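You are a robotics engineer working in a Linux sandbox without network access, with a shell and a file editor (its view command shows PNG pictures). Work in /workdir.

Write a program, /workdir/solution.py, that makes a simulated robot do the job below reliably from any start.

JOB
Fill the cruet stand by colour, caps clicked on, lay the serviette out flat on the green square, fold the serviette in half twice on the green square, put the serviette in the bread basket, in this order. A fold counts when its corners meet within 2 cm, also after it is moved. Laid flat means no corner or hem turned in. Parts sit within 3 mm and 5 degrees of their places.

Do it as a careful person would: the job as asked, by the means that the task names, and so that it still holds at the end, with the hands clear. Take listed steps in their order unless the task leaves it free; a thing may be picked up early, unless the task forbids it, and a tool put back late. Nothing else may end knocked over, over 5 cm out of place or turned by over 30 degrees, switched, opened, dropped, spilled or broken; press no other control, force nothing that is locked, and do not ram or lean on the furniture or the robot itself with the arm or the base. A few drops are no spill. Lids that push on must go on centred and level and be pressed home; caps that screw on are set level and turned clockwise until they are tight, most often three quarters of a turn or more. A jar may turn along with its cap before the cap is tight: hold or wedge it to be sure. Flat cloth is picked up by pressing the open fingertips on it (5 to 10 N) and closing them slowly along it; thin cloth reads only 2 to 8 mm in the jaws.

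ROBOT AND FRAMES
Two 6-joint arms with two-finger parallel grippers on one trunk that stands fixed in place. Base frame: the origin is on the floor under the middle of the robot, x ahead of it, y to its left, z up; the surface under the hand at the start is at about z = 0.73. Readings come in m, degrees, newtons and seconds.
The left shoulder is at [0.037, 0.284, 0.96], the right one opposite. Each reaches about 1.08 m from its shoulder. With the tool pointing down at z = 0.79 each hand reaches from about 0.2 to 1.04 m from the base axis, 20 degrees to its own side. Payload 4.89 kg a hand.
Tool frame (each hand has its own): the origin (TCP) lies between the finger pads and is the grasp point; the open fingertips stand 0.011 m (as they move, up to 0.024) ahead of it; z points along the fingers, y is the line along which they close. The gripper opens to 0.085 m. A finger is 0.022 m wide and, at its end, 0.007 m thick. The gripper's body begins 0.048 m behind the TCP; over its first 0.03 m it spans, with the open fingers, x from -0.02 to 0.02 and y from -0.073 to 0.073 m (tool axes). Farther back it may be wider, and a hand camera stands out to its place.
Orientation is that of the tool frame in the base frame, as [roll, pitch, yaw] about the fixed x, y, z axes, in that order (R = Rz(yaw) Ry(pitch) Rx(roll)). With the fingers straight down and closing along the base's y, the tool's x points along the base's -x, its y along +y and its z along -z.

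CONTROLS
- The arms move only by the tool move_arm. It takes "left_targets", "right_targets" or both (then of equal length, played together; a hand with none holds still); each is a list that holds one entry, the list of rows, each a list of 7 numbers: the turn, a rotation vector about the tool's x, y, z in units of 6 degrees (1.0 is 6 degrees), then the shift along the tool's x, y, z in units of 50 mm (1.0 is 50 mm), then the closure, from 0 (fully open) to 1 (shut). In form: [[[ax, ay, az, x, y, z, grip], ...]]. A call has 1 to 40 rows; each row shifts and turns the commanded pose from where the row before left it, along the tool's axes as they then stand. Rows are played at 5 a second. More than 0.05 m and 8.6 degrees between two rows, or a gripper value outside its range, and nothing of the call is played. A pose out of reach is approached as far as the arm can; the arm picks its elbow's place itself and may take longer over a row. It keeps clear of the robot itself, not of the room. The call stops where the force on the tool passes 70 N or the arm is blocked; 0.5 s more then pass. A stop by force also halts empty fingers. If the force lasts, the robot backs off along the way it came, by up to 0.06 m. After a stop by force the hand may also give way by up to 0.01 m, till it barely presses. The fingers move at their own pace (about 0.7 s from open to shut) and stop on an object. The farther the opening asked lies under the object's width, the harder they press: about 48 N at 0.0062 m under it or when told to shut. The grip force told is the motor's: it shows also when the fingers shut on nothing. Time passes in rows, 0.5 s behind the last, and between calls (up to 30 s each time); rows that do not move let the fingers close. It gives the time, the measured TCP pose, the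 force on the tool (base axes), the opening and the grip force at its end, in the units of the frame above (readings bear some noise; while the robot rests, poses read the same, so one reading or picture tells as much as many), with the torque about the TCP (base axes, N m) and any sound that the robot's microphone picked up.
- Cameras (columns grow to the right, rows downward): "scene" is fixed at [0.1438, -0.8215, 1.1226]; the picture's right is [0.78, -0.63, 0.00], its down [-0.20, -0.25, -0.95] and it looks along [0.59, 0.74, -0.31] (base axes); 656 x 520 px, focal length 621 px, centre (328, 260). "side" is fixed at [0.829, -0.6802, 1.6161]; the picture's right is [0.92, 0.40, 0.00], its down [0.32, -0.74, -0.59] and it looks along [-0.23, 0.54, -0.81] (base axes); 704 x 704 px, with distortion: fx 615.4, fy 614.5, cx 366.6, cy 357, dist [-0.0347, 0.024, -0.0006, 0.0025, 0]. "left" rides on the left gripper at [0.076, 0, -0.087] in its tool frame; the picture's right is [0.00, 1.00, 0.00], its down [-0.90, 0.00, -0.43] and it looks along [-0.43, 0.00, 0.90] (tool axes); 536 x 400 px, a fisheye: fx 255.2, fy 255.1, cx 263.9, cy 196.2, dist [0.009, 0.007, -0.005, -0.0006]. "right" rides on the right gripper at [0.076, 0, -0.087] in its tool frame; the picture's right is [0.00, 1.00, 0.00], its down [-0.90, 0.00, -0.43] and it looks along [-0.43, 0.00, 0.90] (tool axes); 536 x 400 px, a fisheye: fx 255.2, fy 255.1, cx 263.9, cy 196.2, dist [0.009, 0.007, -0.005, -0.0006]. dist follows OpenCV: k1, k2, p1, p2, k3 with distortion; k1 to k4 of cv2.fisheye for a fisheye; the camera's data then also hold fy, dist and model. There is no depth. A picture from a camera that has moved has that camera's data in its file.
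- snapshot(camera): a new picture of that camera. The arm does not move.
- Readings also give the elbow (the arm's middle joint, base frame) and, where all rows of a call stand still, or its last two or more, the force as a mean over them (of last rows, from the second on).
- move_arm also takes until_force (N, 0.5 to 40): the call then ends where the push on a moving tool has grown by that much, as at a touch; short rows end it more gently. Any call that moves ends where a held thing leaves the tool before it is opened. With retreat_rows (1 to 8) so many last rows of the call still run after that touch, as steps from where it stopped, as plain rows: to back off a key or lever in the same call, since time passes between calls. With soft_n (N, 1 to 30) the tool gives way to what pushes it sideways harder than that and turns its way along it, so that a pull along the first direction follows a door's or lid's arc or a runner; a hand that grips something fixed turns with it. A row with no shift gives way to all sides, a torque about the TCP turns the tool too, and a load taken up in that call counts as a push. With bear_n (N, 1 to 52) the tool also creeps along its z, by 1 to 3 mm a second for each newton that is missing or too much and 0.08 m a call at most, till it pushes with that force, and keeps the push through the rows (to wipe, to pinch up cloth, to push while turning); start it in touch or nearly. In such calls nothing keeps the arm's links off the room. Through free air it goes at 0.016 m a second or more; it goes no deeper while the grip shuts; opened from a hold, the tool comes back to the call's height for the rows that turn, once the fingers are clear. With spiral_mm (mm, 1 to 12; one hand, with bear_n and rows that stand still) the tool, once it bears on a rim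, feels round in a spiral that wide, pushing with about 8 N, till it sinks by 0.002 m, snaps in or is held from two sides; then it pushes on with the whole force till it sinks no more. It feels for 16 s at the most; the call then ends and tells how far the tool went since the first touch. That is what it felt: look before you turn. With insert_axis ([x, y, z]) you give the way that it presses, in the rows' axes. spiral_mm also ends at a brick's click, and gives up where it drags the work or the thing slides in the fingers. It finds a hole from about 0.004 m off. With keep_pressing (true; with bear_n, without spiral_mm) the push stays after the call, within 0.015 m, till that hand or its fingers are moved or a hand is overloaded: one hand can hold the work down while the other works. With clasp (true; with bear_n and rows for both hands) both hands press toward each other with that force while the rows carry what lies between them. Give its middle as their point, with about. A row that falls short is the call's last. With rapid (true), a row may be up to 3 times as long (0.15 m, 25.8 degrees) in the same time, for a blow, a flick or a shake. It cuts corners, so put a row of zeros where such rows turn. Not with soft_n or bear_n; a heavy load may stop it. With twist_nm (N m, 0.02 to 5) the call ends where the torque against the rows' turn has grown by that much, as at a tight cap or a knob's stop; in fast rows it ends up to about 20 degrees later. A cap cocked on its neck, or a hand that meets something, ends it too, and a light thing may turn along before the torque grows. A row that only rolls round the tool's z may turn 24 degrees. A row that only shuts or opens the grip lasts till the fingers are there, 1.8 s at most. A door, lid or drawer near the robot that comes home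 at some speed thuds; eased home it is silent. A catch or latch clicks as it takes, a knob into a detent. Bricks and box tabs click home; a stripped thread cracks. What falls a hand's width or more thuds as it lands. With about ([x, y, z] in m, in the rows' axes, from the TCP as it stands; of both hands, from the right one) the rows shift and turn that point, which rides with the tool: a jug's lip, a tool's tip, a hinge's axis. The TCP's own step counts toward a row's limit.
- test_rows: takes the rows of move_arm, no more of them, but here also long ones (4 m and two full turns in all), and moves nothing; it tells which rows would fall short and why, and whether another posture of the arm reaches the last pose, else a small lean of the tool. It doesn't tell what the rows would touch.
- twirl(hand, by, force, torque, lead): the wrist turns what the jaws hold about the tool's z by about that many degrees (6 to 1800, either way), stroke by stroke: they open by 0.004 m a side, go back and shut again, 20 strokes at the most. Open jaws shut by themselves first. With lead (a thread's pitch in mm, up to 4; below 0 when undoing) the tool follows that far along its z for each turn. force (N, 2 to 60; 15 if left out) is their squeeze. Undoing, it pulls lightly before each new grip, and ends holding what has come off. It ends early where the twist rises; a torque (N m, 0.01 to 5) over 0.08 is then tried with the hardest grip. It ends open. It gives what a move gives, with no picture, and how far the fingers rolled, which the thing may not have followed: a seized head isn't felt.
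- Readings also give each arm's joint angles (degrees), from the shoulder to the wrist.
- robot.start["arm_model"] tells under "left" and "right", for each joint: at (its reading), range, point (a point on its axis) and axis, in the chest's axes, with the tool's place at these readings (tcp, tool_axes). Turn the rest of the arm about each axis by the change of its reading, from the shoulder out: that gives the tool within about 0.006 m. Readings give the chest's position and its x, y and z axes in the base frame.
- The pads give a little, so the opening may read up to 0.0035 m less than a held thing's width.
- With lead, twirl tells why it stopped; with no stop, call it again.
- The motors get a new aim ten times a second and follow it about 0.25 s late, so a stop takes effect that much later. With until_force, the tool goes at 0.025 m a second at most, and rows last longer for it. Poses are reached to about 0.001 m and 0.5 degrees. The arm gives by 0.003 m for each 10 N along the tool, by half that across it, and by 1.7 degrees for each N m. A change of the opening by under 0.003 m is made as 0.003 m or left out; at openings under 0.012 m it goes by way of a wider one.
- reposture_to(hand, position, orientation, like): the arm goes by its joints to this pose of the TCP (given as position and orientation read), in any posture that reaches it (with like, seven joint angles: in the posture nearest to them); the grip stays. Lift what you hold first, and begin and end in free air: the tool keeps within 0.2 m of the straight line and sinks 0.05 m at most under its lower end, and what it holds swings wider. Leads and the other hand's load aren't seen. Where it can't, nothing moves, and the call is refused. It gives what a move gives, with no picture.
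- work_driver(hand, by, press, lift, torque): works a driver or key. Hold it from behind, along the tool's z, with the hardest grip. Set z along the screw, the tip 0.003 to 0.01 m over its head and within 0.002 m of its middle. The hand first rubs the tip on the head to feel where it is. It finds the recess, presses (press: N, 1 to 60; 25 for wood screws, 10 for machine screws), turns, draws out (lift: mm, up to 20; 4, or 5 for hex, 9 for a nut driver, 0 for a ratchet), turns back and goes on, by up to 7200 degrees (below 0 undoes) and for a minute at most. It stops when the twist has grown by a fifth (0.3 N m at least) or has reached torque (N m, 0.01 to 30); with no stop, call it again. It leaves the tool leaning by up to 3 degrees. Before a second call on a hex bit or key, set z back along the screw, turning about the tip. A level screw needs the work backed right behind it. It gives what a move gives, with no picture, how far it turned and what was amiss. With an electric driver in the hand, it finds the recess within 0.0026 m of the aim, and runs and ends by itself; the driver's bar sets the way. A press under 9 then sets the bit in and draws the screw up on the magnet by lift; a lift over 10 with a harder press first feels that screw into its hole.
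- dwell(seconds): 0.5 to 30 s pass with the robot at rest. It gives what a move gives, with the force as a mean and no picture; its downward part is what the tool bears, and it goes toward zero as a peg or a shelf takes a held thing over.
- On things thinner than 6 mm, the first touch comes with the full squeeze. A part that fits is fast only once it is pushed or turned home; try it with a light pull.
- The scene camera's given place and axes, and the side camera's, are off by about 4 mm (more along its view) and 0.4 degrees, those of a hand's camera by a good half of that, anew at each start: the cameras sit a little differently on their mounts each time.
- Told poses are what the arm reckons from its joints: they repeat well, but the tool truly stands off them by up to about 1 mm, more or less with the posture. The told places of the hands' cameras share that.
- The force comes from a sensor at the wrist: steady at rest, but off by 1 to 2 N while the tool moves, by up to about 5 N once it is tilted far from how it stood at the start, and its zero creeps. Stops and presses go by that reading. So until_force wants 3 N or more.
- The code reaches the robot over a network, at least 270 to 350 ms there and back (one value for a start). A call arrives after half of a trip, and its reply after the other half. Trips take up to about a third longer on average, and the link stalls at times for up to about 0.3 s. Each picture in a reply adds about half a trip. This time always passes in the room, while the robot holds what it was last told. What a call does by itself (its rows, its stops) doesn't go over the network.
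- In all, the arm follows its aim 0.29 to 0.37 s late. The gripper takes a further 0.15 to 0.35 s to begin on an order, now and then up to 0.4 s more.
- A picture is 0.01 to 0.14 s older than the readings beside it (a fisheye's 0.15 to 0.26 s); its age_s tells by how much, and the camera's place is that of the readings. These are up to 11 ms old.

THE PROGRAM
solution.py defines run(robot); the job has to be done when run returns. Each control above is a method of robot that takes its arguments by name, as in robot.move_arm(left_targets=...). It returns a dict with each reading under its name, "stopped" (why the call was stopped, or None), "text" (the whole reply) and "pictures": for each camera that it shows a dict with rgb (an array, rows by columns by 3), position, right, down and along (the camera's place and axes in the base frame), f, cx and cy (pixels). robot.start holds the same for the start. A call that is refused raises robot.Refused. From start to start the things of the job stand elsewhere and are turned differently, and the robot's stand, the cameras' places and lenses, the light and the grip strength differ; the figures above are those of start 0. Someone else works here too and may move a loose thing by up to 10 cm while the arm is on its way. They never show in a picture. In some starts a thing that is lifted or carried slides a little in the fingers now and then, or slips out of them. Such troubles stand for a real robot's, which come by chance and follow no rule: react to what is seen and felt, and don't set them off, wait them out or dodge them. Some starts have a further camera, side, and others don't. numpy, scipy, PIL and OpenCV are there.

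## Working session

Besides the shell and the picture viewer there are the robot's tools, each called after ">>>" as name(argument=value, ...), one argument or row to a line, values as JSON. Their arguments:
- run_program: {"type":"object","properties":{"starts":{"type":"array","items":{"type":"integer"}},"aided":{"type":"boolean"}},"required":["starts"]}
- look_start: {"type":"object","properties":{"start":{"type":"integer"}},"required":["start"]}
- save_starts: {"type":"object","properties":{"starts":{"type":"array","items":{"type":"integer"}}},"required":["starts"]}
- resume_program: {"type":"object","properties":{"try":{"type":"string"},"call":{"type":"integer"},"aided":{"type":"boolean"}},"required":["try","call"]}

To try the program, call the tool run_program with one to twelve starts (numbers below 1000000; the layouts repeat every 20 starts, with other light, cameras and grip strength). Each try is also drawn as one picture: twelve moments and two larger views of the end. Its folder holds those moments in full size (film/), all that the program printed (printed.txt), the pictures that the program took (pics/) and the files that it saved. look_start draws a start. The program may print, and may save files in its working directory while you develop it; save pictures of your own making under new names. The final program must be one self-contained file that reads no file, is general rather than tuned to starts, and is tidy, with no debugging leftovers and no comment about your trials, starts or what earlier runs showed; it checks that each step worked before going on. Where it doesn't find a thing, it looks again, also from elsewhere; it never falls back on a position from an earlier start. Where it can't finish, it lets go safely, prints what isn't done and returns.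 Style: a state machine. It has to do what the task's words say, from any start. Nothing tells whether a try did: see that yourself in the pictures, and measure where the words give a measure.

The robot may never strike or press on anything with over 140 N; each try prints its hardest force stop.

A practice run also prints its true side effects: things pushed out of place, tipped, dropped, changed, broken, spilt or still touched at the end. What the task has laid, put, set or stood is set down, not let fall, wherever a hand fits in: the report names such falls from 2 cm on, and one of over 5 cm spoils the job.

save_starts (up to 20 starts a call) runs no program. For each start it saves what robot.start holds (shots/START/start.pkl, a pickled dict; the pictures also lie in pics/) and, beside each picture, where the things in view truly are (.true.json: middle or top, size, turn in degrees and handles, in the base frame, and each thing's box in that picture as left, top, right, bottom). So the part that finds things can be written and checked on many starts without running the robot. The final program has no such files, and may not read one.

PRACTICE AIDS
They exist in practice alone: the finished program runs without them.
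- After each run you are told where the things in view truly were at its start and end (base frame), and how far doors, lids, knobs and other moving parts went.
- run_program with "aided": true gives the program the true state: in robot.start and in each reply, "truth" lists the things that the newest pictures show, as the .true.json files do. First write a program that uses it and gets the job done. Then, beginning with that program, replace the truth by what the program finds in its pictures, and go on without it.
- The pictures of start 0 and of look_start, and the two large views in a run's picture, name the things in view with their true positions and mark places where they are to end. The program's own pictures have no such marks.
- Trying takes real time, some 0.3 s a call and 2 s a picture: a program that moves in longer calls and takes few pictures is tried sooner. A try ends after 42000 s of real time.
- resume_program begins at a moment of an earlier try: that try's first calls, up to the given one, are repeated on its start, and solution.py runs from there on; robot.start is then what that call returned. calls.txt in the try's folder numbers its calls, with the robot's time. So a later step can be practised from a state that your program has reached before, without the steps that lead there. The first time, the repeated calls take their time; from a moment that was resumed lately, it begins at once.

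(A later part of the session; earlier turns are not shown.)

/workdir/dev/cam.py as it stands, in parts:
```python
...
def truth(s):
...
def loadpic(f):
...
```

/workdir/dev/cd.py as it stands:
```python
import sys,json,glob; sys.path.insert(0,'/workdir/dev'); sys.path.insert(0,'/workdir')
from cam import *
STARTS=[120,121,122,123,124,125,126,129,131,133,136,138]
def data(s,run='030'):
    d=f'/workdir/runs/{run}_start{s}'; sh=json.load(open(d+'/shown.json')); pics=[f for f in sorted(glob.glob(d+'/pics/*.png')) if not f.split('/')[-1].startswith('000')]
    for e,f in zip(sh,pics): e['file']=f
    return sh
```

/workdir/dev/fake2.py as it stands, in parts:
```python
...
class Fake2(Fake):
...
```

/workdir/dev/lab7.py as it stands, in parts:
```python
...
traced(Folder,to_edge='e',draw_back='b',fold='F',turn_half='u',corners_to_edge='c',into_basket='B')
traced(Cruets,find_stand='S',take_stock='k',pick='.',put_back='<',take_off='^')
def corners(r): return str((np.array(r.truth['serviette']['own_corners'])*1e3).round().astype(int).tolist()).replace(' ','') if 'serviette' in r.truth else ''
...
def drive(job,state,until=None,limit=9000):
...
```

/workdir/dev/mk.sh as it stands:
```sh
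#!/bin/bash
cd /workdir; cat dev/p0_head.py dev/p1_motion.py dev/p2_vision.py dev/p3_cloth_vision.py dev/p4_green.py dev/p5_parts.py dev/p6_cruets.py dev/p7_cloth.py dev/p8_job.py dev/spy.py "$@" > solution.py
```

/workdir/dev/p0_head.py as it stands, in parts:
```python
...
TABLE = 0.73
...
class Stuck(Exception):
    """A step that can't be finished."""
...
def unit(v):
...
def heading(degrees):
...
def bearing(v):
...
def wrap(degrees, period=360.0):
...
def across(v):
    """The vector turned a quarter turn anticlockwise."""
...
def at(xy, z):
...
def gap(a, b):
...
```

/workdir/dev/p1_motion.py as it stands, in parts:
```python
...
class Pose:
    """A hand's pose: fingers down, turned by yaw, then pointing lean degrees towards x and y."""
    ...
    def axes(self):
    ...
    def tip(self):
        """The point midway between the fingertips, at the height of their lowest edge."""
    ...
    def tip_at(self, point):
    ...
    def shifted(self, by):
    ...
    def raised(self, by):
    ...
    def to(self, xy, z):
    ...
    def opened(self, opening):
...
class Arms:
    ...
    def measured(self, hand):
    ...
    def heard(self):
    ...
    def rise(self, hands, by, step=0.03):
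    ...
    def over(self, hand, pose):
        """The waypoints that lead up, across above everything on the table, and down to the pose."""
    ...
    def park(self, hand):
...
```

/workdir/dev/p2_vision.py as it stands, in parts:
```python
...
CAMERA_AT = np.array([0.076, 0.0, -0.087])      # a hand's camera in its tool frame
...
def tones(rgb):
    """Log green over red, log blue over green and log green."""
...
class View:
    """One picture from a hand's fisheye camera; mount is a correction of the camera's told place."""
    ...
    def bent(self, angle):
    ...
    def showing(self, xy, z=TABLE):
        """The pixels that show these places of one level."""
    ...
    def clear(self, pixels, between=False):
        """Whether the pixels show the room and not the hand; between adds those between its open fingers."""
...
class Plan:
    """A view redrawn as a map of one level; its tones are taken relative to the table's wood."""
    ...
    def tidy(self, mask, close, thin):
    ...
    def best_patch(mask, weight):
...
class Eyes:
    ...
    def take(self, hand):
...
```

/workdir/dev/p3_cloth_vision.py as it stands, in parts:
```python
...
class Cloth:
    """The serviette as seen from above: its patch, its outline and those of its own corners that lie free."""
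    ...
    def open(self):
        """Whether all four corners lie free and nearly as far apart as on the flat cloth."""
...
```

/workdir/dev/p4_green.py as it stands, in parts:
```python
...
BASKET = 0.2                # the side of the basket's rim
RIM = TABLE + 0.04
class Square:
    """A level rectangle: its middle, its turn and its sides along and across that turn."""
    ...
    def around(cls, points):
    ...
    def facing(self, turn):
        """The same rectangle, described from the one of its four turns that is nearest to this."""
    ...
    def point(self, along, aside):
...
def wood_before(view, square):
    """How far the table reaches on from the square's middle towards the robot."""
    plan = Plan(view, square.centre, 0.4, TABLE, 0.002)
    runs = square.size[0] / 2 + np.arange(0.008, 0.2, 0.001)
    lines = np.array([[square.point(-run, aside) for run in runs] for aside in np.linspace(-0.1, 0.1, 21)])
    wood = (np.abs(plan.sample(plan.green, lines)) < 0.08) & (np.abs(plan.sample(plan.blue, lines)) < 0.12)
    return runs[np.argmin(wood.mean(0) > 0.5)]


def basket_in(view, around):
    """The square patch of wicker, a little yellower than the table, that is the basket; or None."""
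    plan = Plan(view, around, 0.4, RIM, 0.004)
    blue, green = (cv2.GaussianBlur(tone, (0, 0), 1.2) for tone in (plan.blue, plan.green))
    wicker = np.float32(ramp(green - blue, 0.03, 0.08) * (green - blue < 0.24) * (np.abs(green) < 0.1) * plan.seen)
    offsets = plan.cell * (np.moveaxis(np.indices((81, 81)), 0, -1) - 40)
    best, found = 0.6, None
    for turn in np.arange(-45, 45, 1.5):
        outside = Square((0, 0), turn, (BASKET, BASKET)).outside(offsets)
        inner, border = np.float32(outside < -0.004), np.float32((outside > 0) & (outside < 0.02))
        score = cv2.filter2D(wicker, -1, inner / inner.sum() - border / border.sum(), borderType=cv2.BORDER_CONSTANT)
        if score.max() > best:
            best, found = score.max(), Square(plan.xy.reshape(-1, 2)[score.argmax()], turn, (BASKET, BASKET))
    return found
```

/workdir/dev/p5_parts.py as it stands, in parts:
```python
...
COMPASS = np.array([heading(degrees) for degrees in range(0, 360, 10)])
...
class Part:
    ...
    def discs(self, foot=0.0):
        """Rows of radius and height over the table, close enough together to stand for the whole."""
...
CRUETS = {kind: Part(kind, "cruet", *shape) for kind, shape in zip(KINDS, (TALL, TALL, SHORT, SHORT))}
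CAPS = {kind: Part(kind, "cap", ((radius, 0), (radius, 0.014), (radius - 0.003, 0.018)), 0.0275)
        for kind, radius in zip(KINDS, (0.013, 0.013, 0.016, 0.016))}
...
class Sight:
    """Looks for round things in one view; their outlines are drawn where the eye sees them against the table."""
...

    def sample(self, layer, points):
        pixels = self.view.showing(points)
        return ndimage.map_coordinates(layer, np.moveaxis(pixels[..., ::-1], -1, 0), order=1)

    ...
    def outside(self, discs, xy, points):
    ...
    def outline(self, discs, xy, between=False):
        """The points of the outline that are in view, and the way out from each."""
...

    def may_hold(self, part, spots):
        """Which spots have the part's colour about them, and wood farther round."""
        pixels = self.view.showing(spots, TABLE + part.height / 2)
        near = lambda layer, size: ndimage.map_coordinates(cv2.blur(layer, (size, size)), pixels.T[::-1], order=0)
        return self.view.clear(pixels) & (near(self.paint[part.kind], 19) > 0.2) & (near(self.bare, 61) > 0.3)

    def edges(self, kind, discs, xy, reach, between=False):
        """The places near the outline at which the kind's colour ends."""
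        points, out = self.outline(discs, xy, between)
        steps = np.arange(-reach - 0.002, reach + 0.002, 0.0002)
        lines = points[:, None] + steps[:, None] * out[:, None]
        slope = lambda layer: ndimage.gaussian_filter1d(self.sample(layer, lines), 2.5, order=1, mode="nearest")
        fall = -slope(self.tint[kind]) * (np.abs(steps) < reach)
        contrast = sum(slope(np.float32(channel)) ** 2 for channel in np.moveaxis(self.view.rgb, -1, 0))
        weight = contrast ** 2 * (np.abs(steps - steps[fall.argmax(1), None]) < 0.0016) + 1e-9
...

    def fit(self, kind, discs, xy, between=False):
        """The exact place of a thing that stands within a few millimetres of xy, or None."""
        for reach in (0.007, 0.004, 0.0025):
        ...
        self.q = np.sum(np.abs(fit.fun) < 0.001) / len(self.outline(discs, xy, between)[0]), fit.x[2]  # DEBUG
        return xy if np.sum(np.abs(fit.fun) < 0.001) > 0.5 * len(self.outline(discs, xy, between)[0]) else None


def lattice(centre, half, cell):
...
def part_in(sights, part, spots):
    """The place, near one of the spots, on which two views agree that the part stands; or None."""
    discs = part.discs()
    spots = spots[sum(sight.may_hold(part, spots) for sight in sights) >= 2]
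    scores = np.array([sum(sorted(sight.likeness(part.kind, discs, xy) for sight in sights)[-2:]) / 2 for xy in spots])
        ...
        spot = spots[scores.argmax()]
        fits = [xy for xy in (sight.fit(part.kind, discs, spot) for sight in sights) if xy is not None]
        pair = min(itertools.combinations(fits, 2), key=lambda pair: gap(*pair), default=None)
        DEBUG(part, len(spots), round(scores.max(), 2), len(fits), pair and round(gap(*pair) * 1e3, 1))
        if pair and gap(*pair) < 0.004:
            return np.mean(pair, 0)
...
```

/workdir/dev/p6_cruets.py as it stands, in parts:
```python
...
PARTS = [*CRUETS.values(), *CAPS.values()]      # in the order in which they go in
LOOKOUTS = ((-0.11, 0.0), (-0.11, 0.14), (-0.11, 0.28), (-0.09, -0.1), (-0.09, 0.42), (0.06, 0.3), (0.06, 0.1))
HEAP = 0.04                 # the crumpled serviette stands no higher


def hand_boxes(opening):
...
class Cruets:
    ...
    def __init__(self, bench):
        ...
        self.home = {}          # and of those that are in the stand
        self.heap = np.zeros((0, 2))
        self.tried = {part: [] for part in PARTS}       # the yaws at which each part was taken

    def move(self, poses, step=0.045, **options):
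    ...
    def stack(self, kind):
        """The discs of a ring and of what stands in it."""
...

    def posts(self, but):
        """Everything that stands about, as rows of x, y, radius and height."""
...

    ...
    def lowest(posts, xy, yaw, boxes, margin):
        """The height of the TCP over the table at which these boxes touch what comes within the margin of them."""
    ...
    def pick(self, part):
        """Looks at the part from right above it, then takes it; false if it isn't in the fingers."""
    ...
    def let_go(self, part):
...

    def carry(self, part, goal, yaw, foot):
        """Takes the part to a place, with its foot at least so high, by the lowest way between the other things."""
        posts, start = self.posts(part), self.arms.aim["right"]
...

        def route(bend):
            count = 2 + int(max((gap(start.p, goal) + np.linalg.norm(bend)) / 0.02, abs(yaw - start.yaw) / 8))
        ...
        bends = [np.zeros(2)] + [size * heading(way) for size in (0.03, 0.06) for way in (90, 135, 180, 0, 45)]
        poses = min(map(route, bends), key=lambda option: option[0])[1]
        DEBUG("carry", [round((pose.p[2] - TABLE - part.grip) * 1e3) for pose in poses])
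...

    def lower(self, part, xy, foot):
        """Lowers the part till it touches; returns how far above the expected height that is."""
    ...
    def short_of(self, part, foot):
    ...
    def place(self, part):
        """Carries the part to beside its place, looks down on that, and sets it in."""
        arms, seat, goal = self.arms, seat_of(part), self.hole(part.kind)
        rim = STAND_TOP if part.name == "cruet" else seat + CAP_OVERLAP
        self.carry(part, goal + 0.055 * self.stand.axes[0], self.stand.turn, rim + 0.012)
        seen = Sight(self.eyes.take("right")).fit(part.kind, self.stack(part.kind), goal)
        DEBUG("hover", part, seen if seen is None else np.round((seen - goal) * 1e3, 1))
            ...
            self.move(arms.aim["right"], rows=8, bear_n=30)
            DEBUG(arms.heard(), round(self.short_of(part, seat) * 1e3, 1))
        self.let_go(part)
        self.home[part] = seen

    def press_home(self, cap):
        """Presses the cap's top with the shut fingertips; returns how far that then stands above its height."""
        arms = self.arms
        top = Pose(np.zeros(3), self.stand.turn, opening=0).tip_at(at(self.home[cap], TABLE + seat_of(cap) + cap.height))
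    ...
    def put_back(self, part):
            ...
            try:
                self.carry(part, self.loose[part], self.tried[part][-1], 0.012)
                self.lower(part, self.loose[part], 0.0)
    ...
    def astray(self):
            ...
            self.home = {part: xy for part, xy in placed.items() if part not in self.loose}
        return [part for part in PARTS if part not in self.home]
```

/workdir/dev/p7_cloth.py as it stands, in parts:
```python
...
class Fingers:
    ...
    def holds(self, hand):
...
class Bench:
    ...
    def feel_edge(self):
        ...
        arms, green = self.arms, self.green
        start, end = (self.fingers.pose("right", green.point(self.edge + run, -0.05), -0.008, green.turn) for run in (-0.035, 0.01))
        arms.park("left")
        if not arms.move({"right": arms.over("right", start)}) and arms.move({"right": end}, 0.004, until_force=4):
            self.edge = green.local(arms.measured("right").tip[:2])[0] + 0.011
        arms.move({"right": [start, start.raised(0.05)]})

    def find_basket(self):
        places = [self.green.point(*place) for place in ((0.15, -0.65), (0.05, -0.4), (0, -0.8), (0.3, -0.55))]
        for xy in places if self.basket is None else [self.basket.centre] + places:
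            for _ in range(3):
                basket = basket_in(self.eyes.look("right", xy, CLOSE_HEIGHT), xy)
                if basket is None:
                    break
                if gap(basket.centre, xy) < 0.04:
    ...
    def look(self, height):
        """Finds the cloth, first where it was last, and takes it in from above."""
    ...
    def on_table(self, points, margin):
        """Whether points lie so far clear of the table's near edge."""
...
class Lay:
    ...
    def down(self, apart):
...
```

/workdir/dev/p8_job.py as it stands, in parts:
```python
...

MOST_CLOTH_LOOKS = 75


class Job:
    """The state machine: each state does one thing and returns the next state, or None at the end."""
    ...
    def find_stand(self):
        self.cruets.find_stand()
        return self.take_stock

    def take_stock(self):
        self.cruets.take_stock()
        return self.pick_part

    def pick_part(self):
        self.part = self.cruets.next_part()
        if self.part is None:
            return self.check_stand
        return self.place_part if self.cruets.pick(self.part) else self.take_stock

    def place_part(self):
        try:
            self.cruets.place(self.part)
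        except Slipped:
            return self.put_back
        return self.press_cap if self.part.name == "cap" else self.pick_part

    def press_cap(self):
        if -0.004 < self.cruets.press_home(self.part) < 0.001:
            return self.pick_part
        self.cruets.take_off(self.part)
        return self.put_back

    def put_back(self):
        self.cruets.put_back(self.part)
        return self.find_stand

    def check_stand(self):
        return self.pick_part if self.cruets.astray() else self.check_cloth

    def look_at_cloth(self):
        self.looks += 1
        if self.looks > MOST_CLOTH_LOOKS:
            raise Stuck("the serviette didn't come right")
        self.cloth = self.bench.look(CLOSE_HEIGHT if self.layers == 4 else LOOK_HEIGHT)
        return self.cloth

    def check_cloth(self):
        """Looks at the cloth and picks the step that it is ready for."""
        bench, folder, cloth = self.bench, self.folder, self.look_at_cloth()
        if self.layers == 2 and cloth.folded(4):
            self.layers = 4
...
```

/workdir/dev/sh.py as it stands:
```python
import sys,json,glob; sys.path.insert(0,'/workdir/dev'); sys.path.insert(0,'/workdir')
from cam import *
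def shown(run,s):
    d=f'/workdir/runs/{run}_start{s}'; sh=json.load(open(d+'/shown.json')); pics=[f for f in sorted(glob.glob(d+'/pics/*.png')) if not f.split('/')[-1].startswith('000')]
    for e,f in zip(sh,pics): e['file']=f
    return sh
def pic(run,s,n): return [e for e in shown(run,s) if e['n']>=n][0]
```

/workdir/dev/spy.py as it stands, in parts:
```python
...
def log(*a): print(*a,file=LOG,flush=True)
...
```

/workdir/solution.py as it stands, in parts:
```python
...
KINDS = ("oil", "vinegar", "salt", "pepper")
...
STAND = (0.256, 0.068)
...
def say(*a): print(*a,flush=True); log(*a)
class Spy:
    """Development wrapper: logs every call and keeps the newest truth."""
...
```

View /tmp/a.png

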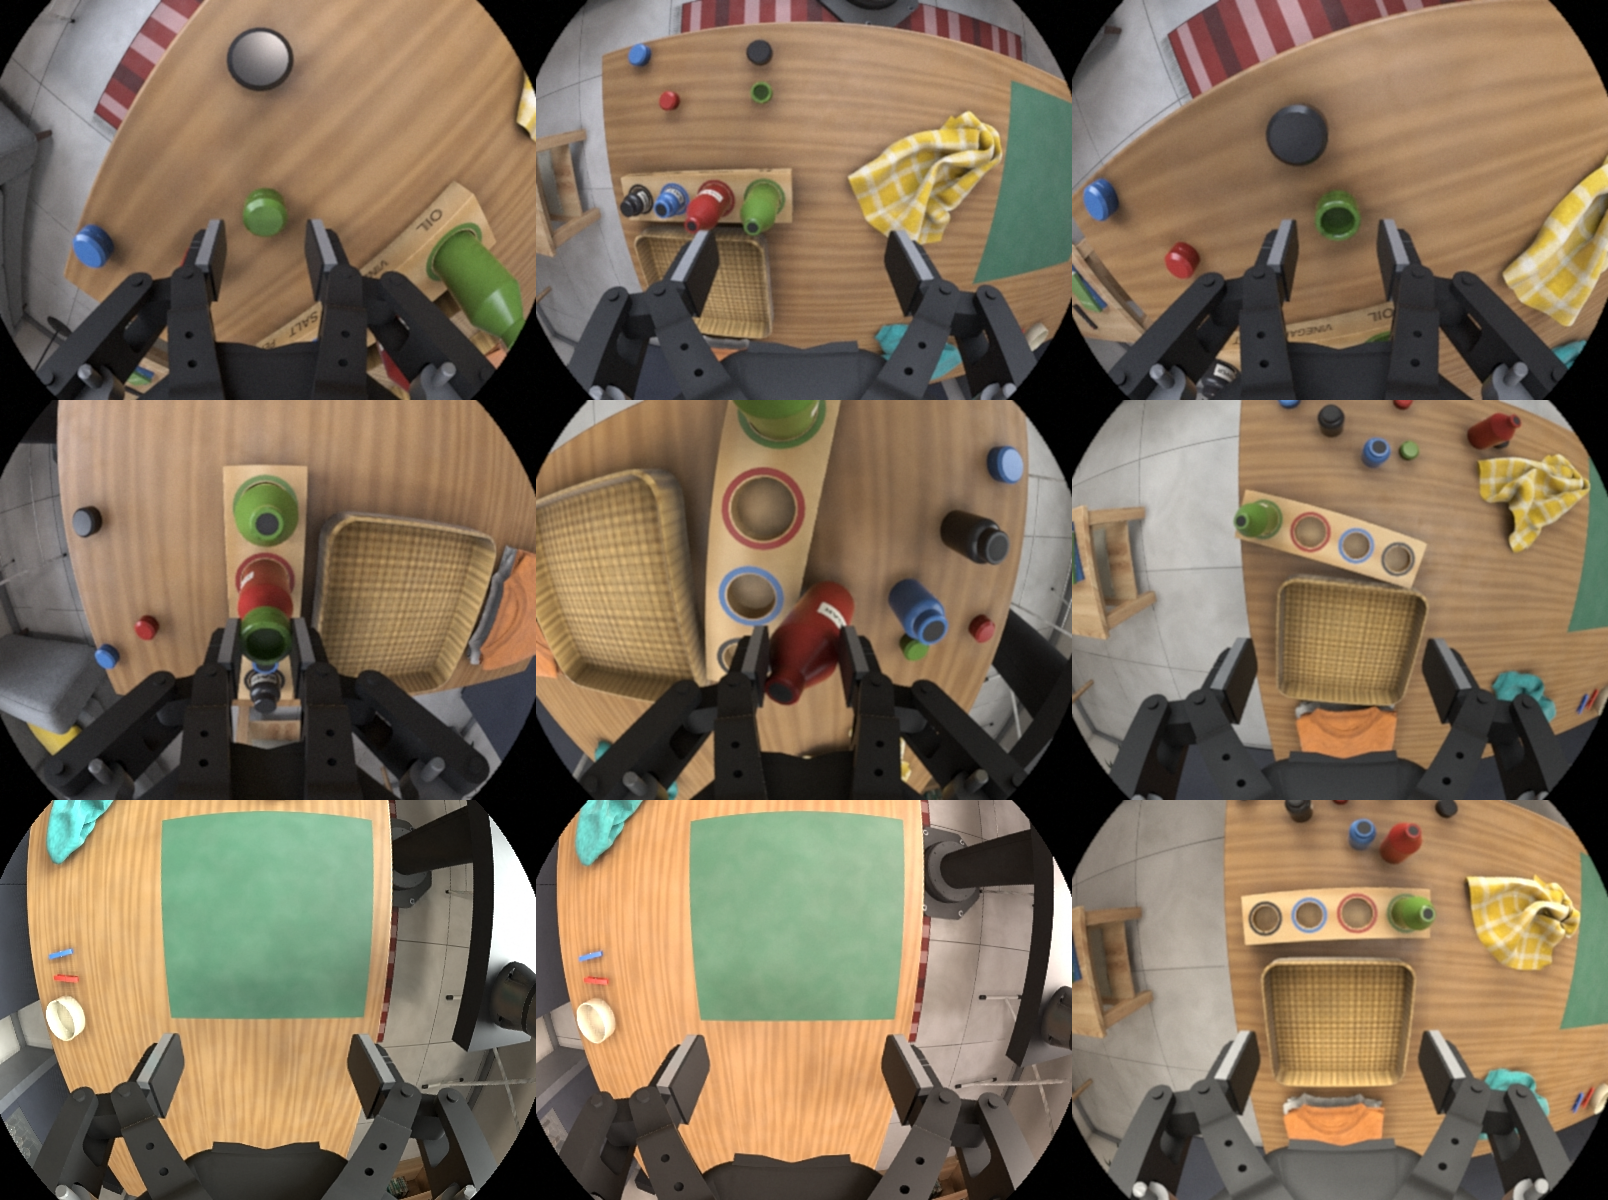

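```bash
cd /workdir; cat > /tmp/lib.py <<'E'
import sys,time,collections; sys.path.insert(0,'/workdir/dev')
from cd import *
from sh import *
import cam
def DEBUG(*a): pass
exec(''.join(open('/workdir/dev/'+f).read() for f in('p0_head.py','p1_motion.py','p2_vision.py','p3_cloth_vision.py','p4_green.py','p5_parts.py')))
S31=[147,148,150,152,154,155,157,159,140,144,153,156]
parts={str(p):p for p in [*CRUETS.values(),*CAPS.values()]}
def view(e): return View(loadpic(e['file']),np.array(e['mount']))
def tcp(v):
    told=np.array([v.picture[k] for k in("right","down","along")],float).T; C=Rotation.from_matrix(np.array([[0,1,0],[-0.9,0,-0.43],[-0.43,0,0.9]]).T).as_matrix(); R=Rotation.from_matrix(told).as_matrix()@C.T
    return np.array(v.picture['position'])-R@CAMERA_AT
E
cat > /tmp/t7.py <<'E'
exec(open('/tmp/lib.py').read())
import re
R=collections.defaultdict(list); H=collections.defaultdict(list)
for s in S31:
    L=open(f'/workdir/runs/031_start{s}/log.txt').read().split('\n'); sh={e['n']:e for e in shown('031',s)}
    for i,l in enumerate(L):
        m=re.match(r'  D (pre|hover) (\w+ \w+)',l)
        if not m: continue
        e=sh[int(L[i-1].split()[0][1:])]; p=parts[m[2]]; v=view(e); S=Sight(v); t=tcp(v)
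        if m[1]=='pre' and p.name=='cap' and 'None' not in l:
            xy=S.fit(p.kind,p.discs(),t[:2],True); light=tones(v.rgb.astype(np.float32)); light=np.log(v.rgb.astype(np.float32).sum(-1)+12)
            f=lambda r:np.median(ndimage.map_coordinates(light,v.showing(xy+r*COMPASS,TABLE+0.018).T[::-1],order=1))
            R[p.kind,e['truth'][m[2]]['tilt']].append([f(0.004)-f(p.radius-0.002),f(p.radius-0.006)-f(p.radius-0.002)])
        if m[1]=='hover':
            S.q=(0,0); xy=S.fit(p.kind,p.discs(t[2]-TABLE-p.grip),t[:2],True); ax=unit(v.eye[:2]-t[:2]); tr=e['truth'][m[2]]
            sl=(t[2]-p.grip-tr['foot_top_z'][0])*1e3
            if xy is None: print('none',s,p,S.q,round(sl,1),tr['tilt'])
            else:
                H[p.name,p.radius].append([(xy-t[:2])@ax*1e3,(xy-t[:2])@across(ax)*1e3,S.q[0]])
                if abs(sl)>2 or gap(xy,t)>0.002: print(s,p,'slid',round(sl,1),tr['tilt'],np.round(H[p.name,p.radius][-1],2))
for k in R: a=np.array(R[k]); print(k,len(a),a.min(0).round(2),a.max(0).round(2))
for k in H: a=np.array(H[k]); print(k,len(a),a.mean(0).round(2),a.std(0).round(2),a.min(0).round(2))
E
python3 /tmp/t7.py
cat > /tmp/t8.py <<'E'
exec(open('/tmp/lib.py').read())
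def wood_before(view, square):
    plan = Plan(view, square.centre, 0.4, TABLE, 0.002)
    runs = square.size[0] / 2 + np.arange(0.012, 0.2, 0.001)
    lines = np.array([[square.point(-run, aside) for run in runs] for aside in np.linspace(-0.1, 0.1, 21)])
    tone = np.stack([plan.sample(layer, lines) for layer in (plan.green, plan.blue, 0.5 * plan.light)], -1)
    unlike = np.median(np.linalg.norm(tone - tone[:, :6].mean(1, keepdims=True), axis=-1), 0)
    print(np.round(unlike[:48:3],2))
    return runs[np.argmax(unlike > 0.18)]
for s in S31:
    sh=[e for e in shown('031',s) if e['hand']=='left']; G=np.array(truth(s%20)['green square']['top'][:2])
    print(s,round(wood_before(view(sh[-3]),Square(G,0,(0.38,0.38))),3))
E
python3 /tmp/t8.py
```

```text
150 oil cap slid -0.4 180 [ 2.68 -0.53  0.56]
150 oil cap slid -0.4 180 [ 2.17 -0.62  0.6 ]
150 oil cap slid 0.8 180 [ 2.55 -0.25  0.54]
150 oil cap slid 0.3 180 [ 2.44 -0.48  0.52]
157 oil cap slid 2.7 0 [1.8  0.19 0.62]
none 144 vinegar cruet (np.float64(0.16279069767441862), np.float64(-8.446345174647144e-06)) 33.7 19
none 153 pepper cruet (np.float64(0.48148148148148145), np.float64(6.305579502663491e-06)) -1.2 0
('oil', 0) 12 [-0.17 -0.17] [0.19 0.18]
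('vinegar', 0) 11 [-0.29 -0.26] [0.31 0.31]
('salt', 0) 11 [-0.2  -0.14] [0.28 0.26]
('pepper', 0) 10 [-0.54 -0.54] [0.39 0.37]
('oil', 180) 5 [-0.64 -0.64] [-0.58 -0.51]
('cruet', 0.02) 24 [-0.1 -0.1  0.8] [0.56 0.26 0.07] [-1.32 -0.55  0.68]
('cruet', 0.017) 23 [0.22 0.15 0.61] [0.65 0.49 0.06] [-1.34 -0.6   0.51]
('cap', 0.013) 27 [ 0.32 -0.07  0.68] [1.06 0.35 0.09] [-1.42 -0.76  0.52]
('cap', 0.016) 21 [0.21 0.09 0.86] [0.71 0.34 0.05] [-1.45 -0.54  0.78]
[0.01 0.01 0.01 0.03 0.03 0.03 0.02 0.03 0.08 0.29 0.75 0.76 0.71 0.68
 0.58 0.42]
147 0.229
[0.01 0.   0.01 0.02 0.03 0.03 0.01 0.02 0.1  0.23 0.6  0.63 0.63 0.64
 0.43 0.33]
148 0.229
[0.01 0.   0.02 0.02 0.03 0.03 0.02 0.03 0.05 0.12 0.33 0.47 0.48 0.4
 0.34 0.36]
150 0.23
[0.02 0.01 0.02 0.03 0.04 0.03 0.04 0.09 0.44 0.69 0.67 0.61 0.57 0.43
 0.31 0.32]
152 0.225
[0.01 0.   0.01 0.03 0.03 0.03 0.02 0.03 0.09 0.24 0.53 0.53 0.54 0.44
 0.31 0.34]
154 0.229
[0.01 0.01 0.01 0.03 0.03 0.03 0.02 0.03 0.11 0.24 0.41 0.43 0.41 0.35
 0.34 0.39]
155 0.228
[0.01 0.01 0.01 0.03 0.03 0.03 0.02 0.02 0.06 0.16 0.63 0.78 0.74 0.74
 0.68 0.43]
157 0.23
[0.01 0.01 0.01 0.03 0.04 0.04 0.03 0.02 0.07 0.22 0.44 0.44 0.44 0.43
 0.31 0.38]
159 0.229
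[0.01 0.   0.02 0.03 0.03 0.03 0.02 0.08 0.24 0.83 0.84 0.83 0.81 0.74
 0.4  0.35]
140 0.226
[0.01 0.   0.02 0.03 0.03 0.03 0.02 0.07 0.25 0.48 0.5  0.48 0.42 0.33
 0.41 0.42]
144 0.226
[0.01 0.   0.01 0.03 0.04 0.03 0.02 0.02 0.08 0.19 0.63 0.78 0.75 0.74
 0.46 0.33]
153 0.229
[0.01 0.01 0.02 0.03 0.03 0.03 0.02 0.03 0.09 0.28 0.54 0.54 0.55 0.53
 0.48 0.43]
156 0.228
```

```bash
cd /workdir; python3 - <<'E'
def sub(f,*pairs):
    s=open('dev/'+f).read()
    for a,b in pairs:
        if isinstance(a,tuple): i=s.index(a[0]); j=s.index(a[1],i); s=s[:i]+b+s[j:]
        else: assert a in s,a; s=s.replace(a,b)
    open('dev/'+f,'w').write(s)
open('dev/sub.py','w').write('''def sub(f,*pairs):
    s=open('/workdir/dev/'+f).read()
    for a,b in pairs:
        if isinstance(a,tuple): i=s.index(a[0]); j=s.index(a[1],i) if a[1] else len(s); s=s[:i]+b+s[j:]
        else: assert a in s,a; s=s.replace(a,b)
    open('/workdir/dev/'+f,'w').write(s)
''')
sub('p4_green.py',(("    runs = square.size[0] / 2 + np.arange(0.008","def basket_in"),'''    runs = square.size[0] / 2 + np.arange(0.012, 0.2, 0.001)
    lines = np.array([[square.point(-run, aside) for run in runs] for aside in np.linspace(-0.1, 0.1, 21)])
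    tone = np.stack([plan.sample(layer, lines) for layer in (plan.green, plan.blue, 0.5 * plan.light)], -1)
    unlike = np.median(np.linalg.norm(tone - tone[:, :6].mean(1, keepdims=True), axis=-1), 0)
    return runs[np.argmax(unlike > 0.18)]


'''))
sub('p7_cloth.py',(('        start, end = (self.fingers.pose("right", green.point(self.edge + run','    def find_basket'),'''        arms.park("left")
        for guess in self.edge - np.arange(0, 0.07, 0.03):
            start, end = (self.fingers.pose("right", green.point(guess + run, -0.05), -0.008, green.turn) for run in (-0.035, 0.02))
            arms.move({"right": arms.over("right", start.raised(0.016))})
            touched = not arms.move({"right": start}, 0.004, until_force=4) and arms.move({"right": end}, 0.004, until_force=4)
            self.edge = green.local(arms.measured("right").tip[:2])[0] + 0.011
            arms.move({"right": [start.to(start.p, arms.aim["right"].p[2]), start.raised(0.05)]})
            if touched:
                return
        raise Stuck("the table's near edge is not to be felt")

'''))
sub('p5_parts.py',
 ("    def fit(self, kind, discs, xy, between=False):\n        \"\"\"The exact place of a thing that stands within a few millimetres of xy, or None.\"\"\"",
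  "    def fit(self, kind, discs, xy, between=False, share=0.5):\n        \"\"\"The exact place of a thing that stands near xy and shows that share of its outline, or None.\"\"\""),
 ("0.001) > 0.5 * len(self.outline(discs, xy, between)[0]) else None\n",'''0.001) > share * len(self.outline(discs, xy, between)[0]) else None

    def lying(self, part, near):
        """The middle of the part if it lies on its side near this place, and the bearing of its top; or None."""
        plan = Plan(self.view, near, 0.09, TABLE + part.radius)
        painted = plan.tidy(self.sample(self.paint[part.kind], plan.xy, TABLE + part.radius) > 0.5, 0.01, 0.006)
        patch = plan.best_patch(painted, np.linalg.norm(plan.xy - near, axis=-1) < 0.03)
        if not patch.any():
            return None
        box = Square.around(plan.xy[patch])
        size = np.array([part.height, 2 * part.radius])
        box = min((box.facing(turn) for turn in (0, 90)), key=lambda box: np.abs(box.size - size).sum())
        ends = box.local(plan.xy[patch])[:, 0] / box.size[0]
        DEBUG("lying", part, box.centre.round(3), round(box.turn), (box.size - size).round(4), np.sum(ends > 0.35), np.sum(ends < -0.35))
        if np.all(np.abs(box.size - size) < 0.003 + 0.1 * size):
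            return box.centre, wrap(box.turn + 180 * (np.sum(ends > 0.35) > np.sum(ends < -0.35)))
        return None
'''),
 ('''    def sample(self, layer, points):
        pixels = self.view.showing(points)
''','''    def sample(self, layer, points, z=TABLE):
        pixels = self.view.showing(points, z)
'''),
 (("    def may_hold(","    def edges("),'''    def may_hold(self, kind, spots, height):
        """Which spots have the kind's colour about them at this height, and wood farther round."""
        near = lambda layer, size: self.sample(cv2.blur(layer, (size, size)), spots, TABLE + height)
        seen = self.view.clear(self.view.showing(spots, TABLE + height))
        return seen & (near(self.paint[kind], 19) > 0.2) & (near(self.bare, 61) > 0.3)

'''),
 ("sight.may_hold(part, spots)","sight.may_hold(part.kind, spots, part.height / 2)"),
 ('''        DEBUG(part, len(spots), round(scores.max(), 2), len(fits), pair and round(gap(*pair) * 1e3, 1))
''','''        DEBUG(part, len(spots), round(scores.max(), 2), len(fits), pair and round(gap(*pair) * 1e3, 1), [round(getattr(sight, "q", [0])[0], 2) for sight in sights])
'''),
 ("(sight.fit(part.kind, discs, spot) for sight in sights)","(sight.fit(part.kind, discs, spot, share=0.6) for sight in sights)"),
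)
sub('p6_cruets.py',
 ("(0.06, 0.3), (0.06, 0.1))","(0.1, 0.32), (0.1, 0.18))"),
 ("        self.heap = np.zeros((0, 2))\n","        self.heap = np.zeros((0, 2))\n        self.sights, self.spots = [], None              # the last views of the table, and where nothing was found on it\n"),
 (("    def take_stock(self):","    def posts(self"),'''    def take_stock(self):
        """Finds the parts that stand on the table, from more and more places while one is missing."""
        bench, self.sights = self.bench, []
        for lookout in LOOKOUTS:
            xy = self.stand.centre + np.array(lookout) @ bench.green.axes
            self.sights.append(Sight(self.eyes.look("right", xy, 0.33)))
            if len(self.sights) == 3:
                plan = Plan(self.sights[-1].view, xy, 0.3, cell=0.002)
                cloth = Cloth(plan, bench.on_table(plan.xy, 0.006))
                self.heap = cloth.outline[::8] if cloth.found else self.heap
            if len(self.sights) >= 3 and self.count_parts():
                break

    def count_parts(self):
        spots = lattice(self.stand.centre + [0, 0.1], 0.4, 0.004)
        self.loose, self.spots = {}, spots[self.bench.on_table(spots, 0) & (self.stand.outside(spots) > 0.008)]
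        for part in self.missing():
            xy = part_in(self.sights, part, self.spots)
            if xy is not None:
                self.loose[part] = xy
                self.spots = self.spots[np.linalg.norm(self.spots - xy, axis=1) > part.radius + 0.008]
        return len(self.loose) == len(self.missing())

    def missing(self):
        return [part for part in PARTS if part not in self.home]

'''),
 ('''    def carry(self, part, goal, yaw, foot):
        """Takes the part to a place, with its foot at least so high, by the lowest way between the other things."""''',
  '''    def route(self, part, goal, yaw, foot):
        """The lowest way for the part between the other things to a place, where its foot is at least so high."""'''),
 ("        def route(bend):","        def bent(bend):"),
 (("        poses = min(map(route, bends)","    def lower("),'''        return min(map(bent, bends), key=lambda option: option[0])[1]

    def carry(self, part, poses):
        DEBUG("carry", [round((pose.p[2] - TABLE - part.grip) * 1e3) for pose in poses])
        if self.move(poses + poses[-1:], 0.03) or not self.holds(part):
            raise Slipped

    def sits_well(self, part):
        """Whether the part still hangs in the fingers as it was taken."""
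        tcp = self.arms.measured("right").p
        xy = Sight(self.eyes.take("right")).fit(part.kind, part.discs(tcp[2] - TABLE - part.grip), tcp[:2], True, 0.38)
        DEBUG("sits", xy if xy is None else np.round((xy - tcp[:2]) * 1e3, 1))
        return xy is not None and gap(xy, tcp) < 0.004

'''),
 ('''        """Carries the part to beside its place, looks down on that, and sets it in."""''','''        """Carries the part to beside its place, looks down on that and sets it in; false if it won't go down."""'''),
 ('''        self.carry(part, goal + 0.055 * self.stand.axes[0], self.stand.turn, rim + 0.012)
''','''        way = self.route(part, goal + 0.055 * self.stand.axes[0], self.stand.turn, rim + 0.012)
        gate = max(1, np.argmax([self.stand.outside(pose.p[:2]) < part.radius + 0.015 for pose in way]))
        self.carry(part, way[:gate])
        if len(self.tried[part]) < 4 and not self.sits_well(part):
            raise Slipped
        self.carry(part, way[gate:])
'''),
 ('''            DEBUG(arms.heard(), round(self.short_of(part, seat) * 1e3, 1))
        self.let_go(part)
        self.home[part] = seen
''','''            DEBUG(arms.heard(), round(self.short_of(part, seat) * 1e3, 1))
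            if self.short_of(part, seat) > 0.007:
                return False
        self.let_go(part)
        self.home[part] = seen
        return True
'''),
 ("self.carry(part, self.loose[part], self.tried[part][-1], 0.012)","self.carry(part, self.route(part, self.loose[part], self.tried[part][-1], 0.035))"),
 ("        return [part for part in PARTS if part not in self.home]\n\n\n",'''        return self.missing()

    def find_lying(self, part):
        """The middle of a part that fell on its side, and the bearing of its top; or None."""
        votes = sum(sight.may_hold(part.kind, self.spots, part.radius) for sight in self.sights)
        for _ in range(4):
            if votes.max() < 2:
                break
            best = self.spots[votes == votes.max()]
            xy = max(best, key=lambda spot: np.sum(np.linalg.norm(best - spot, axis=1) < 0.02))
            lying = Sight(self.eyes.look("right", xy, 0.26)).lying(part, xy)
            if lying:
                return Sight(self.eyes.look("right", lying[0], 0.26, 90)).lying(part, lying[0]) or lying
            votes[np.linalg.norm(self.spots - xy, axis=1) < 0.04] = 0
        return None

    def pick_lying(self, part, middle, top):
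        """Takes a lying part across its body, with the camera over its foot."""
        arms = self.arms
        xy = middle - (0.013 if part.height > 0.07 else 0) * heading(top)
        azimuth = bearing(xy - arms.base["right"][:2])
        yaw = azimuth + np.clip(wrap(top - azimuth), -155, 155)
        grip = Pose(at(xy, TABLE + FLAT_GRIP), yaw, opening=2 * part.radius + 0.02)
        self.tried[part].append(0)
        self.move(arms.over("right", grip.raised(0.04)))
        if not self.move(grip, 0.01, until_force=8):
            self.move(grip.opened(0))
        if not self.holds(part):
            self.let_go(part)
        return self.holds(part)

    def free_spot(self, part):
        """A place on the bare table with room for the hand to swing over a part."""
        bench, green = self.bench, self.bench.green
        bench.find_basket()
        basket = lattice(0, BASKET / 2, 0.02) @ bench.basket.axes + bench.basket.centre
        posts = np.vstack([self.posts(part), [(*xy, 0.01, RIM - TABLE) for xy in basket]])
        swing = [(0, 0.09, 0.06, 0.0), (0, 0.25, 0.09, 0.05)]
        spots = [green.point(along, aside) for along in np.arange(-0.15, 0.21, 0.02) for aside in np.arange(-0.5, -0.25, 0.02)]
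        room = lambda xy: sum(self.lowest(posts, xy, -90, swing, margin) <= 0 for margin in np.arange(-0.04, 0.03, 0.01))
        return max(spots, key=lambda xy: room(xy) - xy[0])

    def turn_upright(self, part, quarters):
        """Sets down a part that is held lying or upside down and tips it over, a quarter turn at a time."""
        arms, opening = self.arms, 2 * part.radius + 0.01
        heights = [part.height / 2, part.radius, part.height / 2][-1 - quarters:]
        pose = lambda xy, lean, height: Pose(np.zeros(3), -90, (0, lean), opening).tip_at(at(xy, TABLE + height))
        arms.aim["right"] = arms.measured("right")
        arms.rise(["right"], 0.03)
        xy, lean = self.free_spot(part), 0
        self.move(arms.over("right", pose(xy, 0, 0.04).opened(0)), 0.03)
        self.touch_down(part, pose(xy, 0, -0.002), opening)
        for height in heights[:-1]:
            tips = xy + [0, 0.005]
            self.move([pose(tips, tilt, 0.004) for tilt in np.linspace(lean, 55, 6)], 0.02)
            self.move(arms.aim["right"].opened(0))
            local = arms.aim["right"].axes.T @ (at(xy, TABLE + height) - arms.aim["right"].p)
            lean = -35
            self.move([pose(tips, tilt, 0.012 + 0.5 * part.height).opened(0) for tilt in (55, 25, -5, lean)], 0.02)
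            self.touch_down(part, pose(tips, lean, -0.002), opening)
            xy = (arms.aim["right"].p + arms.aim["right"].axes @ local)[:2]
        self.move(arms.aim["right"].shifted(-0.06 * arms.aim["right"].axes[:, 2]), 0.02)
        self.loose[part] = xy

    def touch_down(self, part, pose, opening):
        if not self.holds(part):
            raise Slipped
        self.move(pose.opened(0), 0.003, until_force=4)
        self.move(self.arms.measured("right").opened(opening))


'''),
 ("HEAP = 0.04                 # the crumpled serviette stands no higher\n","HEAP = 0.04                 # the crumpled serviette stands no higher\nFLAT_GRIP = 0.0275          # the TCP's height for a part that lies on its side\n"),
)
sub('p8_job.py',(("    def pick_part(self):","    def press_cap"),'''    def pick_part(self):
        cruets = self.cruets
        if not cruets.missing():
            return self.check_stand
        self.part = cruets.missing()[0]
        if len(cruets.tried[self.part]) >= MOST_TRIES:
            raise Stuck(f"the {self.part} won't go into its place")
        if self.part not in cruets.loose:
            return self.raise_part
        return self.place_part if cruets.pick(self.part) else self.take_stock

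    def raise_part(self):
        lying = self.cruets.find_lying(self.part)
        if lying is None:
            raise Stuck(f"the {self.part} is not to be seen on the table")
        return self.turn_upright(1) if self.cruets.pick_lying(self.part, *lying) else self.take_stock

    def turn_over(self):
        return self.turn_upright(2)

    def turn_upright(self, quarters):
        try:
            self.cruets.turn_upright(self.part, quarters)
        except Slipped:
            self.cruets.let_go(self.part)
            return self.take_stock
        return self.pick_part

    def place_part(self):
        try:
            if not self.cruets.place(self.part):
                return self.turn_over
        except Slipped:
            return self.put_back
        return self.press_cap if self.part.name == "cap" else self.pick_part

'''),("MOST_CLOTH_LOOKS = 75\n","MOST_TRIES = 8\nMOST_CLOTH_LOOKS = 75\n"))
E
grep -n "def look" -A6 dev/p2_vision.py
```

```text
122:    def look(self, hand, xy, height, yaw=0.0):
123-        arms, pose = self.arms, self.viewpoint(hand, xy, height, yaw)
124-        arms.park(other(hand))
125-        arms.move({hand: arms.over(hand, pose) + [pose]})
126-        return self.take(hand)
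127-
128-    def calibrate(self, hand, sightings, misfit, guess):
```

```bash
cd /workdir; python3 - <<'E'
import sys; sys.path.insert(0,'dev')
from sub import sub
sub('p6_cruets.py',("        bench, green = self.bench, self.bench.green\n        bench.find_basket()\n","        bench, green = self.bench, self.bench.green\n"),
("        heights = [part.height / 2, part.radius, part.height / 2][-1 - quarters:]\n",""),("for height in heights[:-1]:","for height in (part.height / 2, part.radius)[-quarters:]:"))
sub('p8_job.py',("        self.cruets.find_stand()\n","        self.bench.find_basket()\n        self.cruets.find_stand()\n"))
sub('lab7.py',("take_off='^')","take_off='^',find_lying='y',turn_upright='T')"))
E
cat > dev/e19.py <<'E'
def run(robot):
    r=Spy(robot); job=Job(r); C=job.cruets; arms=job.arms; seed=int(robot.start['pictures']['left']['rgb'].sum()); rng=np.random.default_rng(seed)
    drive(job,job.survey,job.pick_part); kind=KINDS[int(round(job.bench.green.centre[1]*20)+round(C.stand.centre[0]*1000))%4]
    T=lambda p:{k:r.truth[str(p)][k] for k in('centre','tilt')}
    def topple(p):
        C.pick(p); xy=job.bench.green.point(-0.12,-0.47)
        posts=C.posts(p); xy=max([q for q in lattice(xy,0.12,0.01) if job.bench.on_table(q,0.08) and job.bench.green.local(q)[0]<0.0],key=lambda q:(np.linalg.norm(posts[:,:2]-q,axis=1)-posts[:,2]).min())
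        yaw=rng.uniform(-130,-50); pose=Pose(np.zeros(3),yaw,tuple(-62*heading(yaw)),0).tip_at(at(xy,TABLE+(0.05 if p.height>0.07 else 0.035 if p.height>0.03 else 0.012)))
        C.move(arms.over('right',pose)); C.move(pose.opened(0.06)); arms.rise(['right'],0.08); r.dwell(seconds=3)
    def only(p):
        PARTS.remove(p); PARTS.insert(len(C.home),p)
    def upto(p):
        state=job.take_stock
        while p not in C.home or state!=job.pick_part:
            STATE[0]=state.__name__; log('STATE',state.__name__,'call',r.n,T(p)); state=state()
            if state==job.pick_part and STATE[0] in('take_stock','raise_part','turn_over'): say(STATE[0],p,p in C.loose and C.loose[p].round(3),T(p))
    for p in(CRUETS[kind],CAPS[kind]):
        try:
            only(p); topple(p); upto(p)
        except Exception as e: log(traceback.format_exc()); say('FAIL',p,repr(e),T(p)); break
    else:
        try:
            p=CAPS[KINDS[(KINDS.index(kind)+2)%4]]; only(p); C.pick(p); C.turn_upright(p,2); C.pick(p); say('flipped',p,T(p)); C.turn_upright(p,2); C.pick(p); say('back',p,T(p)); C.put_back(p)
        except Exception as e: log(traceback.format_exc()); say('FAIL',p,repr(e),T(p))
    print(''.join(STORY),round(r.clock),round(time.time()-r.t0))
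E
dev/mk.sh dev/lab7.py dev/e19.py; python3 - <<'E'
import sys; sys.path.insert(0,'/workdir/dev'); sys.path.insert(0,'/workdir')
import os; os.makedirs('/tmp/w',exist_ok=True); os.chdir('/tmp/w')
from fake2 import *
from solution import *
f=Fake2(8); job=Job(Spy(f)); B=job.bench; B.green=Square(f.G,0,(.38,.38)); B.edge=-0.23; B.basket=Square(f.G+[.15,-.67],0,(.2,.2)); C=job.cruets; C.stand=Square(f.G+[0,-.65],-90,STAND); C.holds=lambda p:True
C.heap=f.G+[-0.03,-0.33]+0.11*COMPASS
p=CAPS['oil']; print(C.pick_lying(p,f.G+[-.1,-.6],170)); C.turn_upright(p,2); print(C.loose); print(open('log.txt').read()[-2500:])
E
```

```text
True
{Part(kind='oil', name='cap', profile=((0.013, 0), (0.013, 0.014), (0.009999999999999998, 0.018)), grip=0.0275): array([ 0.79 , -0.134])}
#1 t0 c0.0 mv   R[0.5, -0.3, 0.7975] F[0, 0, 0] w0.046 
#2 t0 c0.0 mv {'until_force': 8}  R[0.5, -0.3, 0.7575] F[0, 0, 0] w0.046 
#3 t0 c0.0 mv   R[0.5, -0.3, 0.7575] F[0, 0, 0] w0.0016 
DO turn_upright call 3
#4 t0 c0.0 mv   R[0.5, -0.3, 0.7875] F[0, 0, 0] w0.0016 
#5 t0 c0.0 mv   R[0.79, -0.14, 0.8204] F[0, 0, 0] w0.0016 
#6 t0 c0.0 mv   R[0.79, -0.14, 0.7925] F[0, 0, 0] w0.0016 
#7 t0 c0.0 mv {'until_force': 4}  R[0.79, -0.14, 0.7505] F[0, 0, 0] w0.0016 
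#8 t0 c0.0 mv   R[0.79, -0.14, 0.7505] F[0, 0, 0] w0.036 
#9 t0 c0.0 mv   R[0.79, -0.1534, 0.7559] F[0, 0, 0] w0.036 
#10 t0 c0.0 mv   R[0.79, -0.1534, 0.7559] F[0, 0, 0] w0.0016 
#11 t0 c0.0 mv   R[0.79, -0.1221, 0.7757] F[0, 0, 0] w0.0016 
#12 t0 c0.0 mv {'until_force': 4}  R[0.79, -0.1221, 0.7528] F[0, 0, 0] w0.0016 
#13 t0 c0.0 mv   R[0.79, -0.1221, 0.7528] F[0, 0, 0] w0.036 
#14 t0 c0.0 mv   R[0.79, -0.1524, 0.7559] F[0, 0, 0] w0.036 
#15 t0 c0.0 mv   R[0.79, -0.1524, 0.7559] F[0, 0, 0] w0.0016 
#16 t0 c0.0 mv   R[0.79, -0.1211, 0.7757] F[0, 0, 0] w0.0016 
#17 t0 c0.0 mv {'until_force': 4}  R[0.79, -0.1211, 0.7528] F[0, 0, 0] w0.0016 
#18 t0 c0.0 mv   R[0.79, -0.1211, 0.7528] F[0, 0, 0] w0.036 
#19 t0 c0.0 mv   R[0.79, -0.0867, 0.8019] F[0, 0, 0] w0.036 
```

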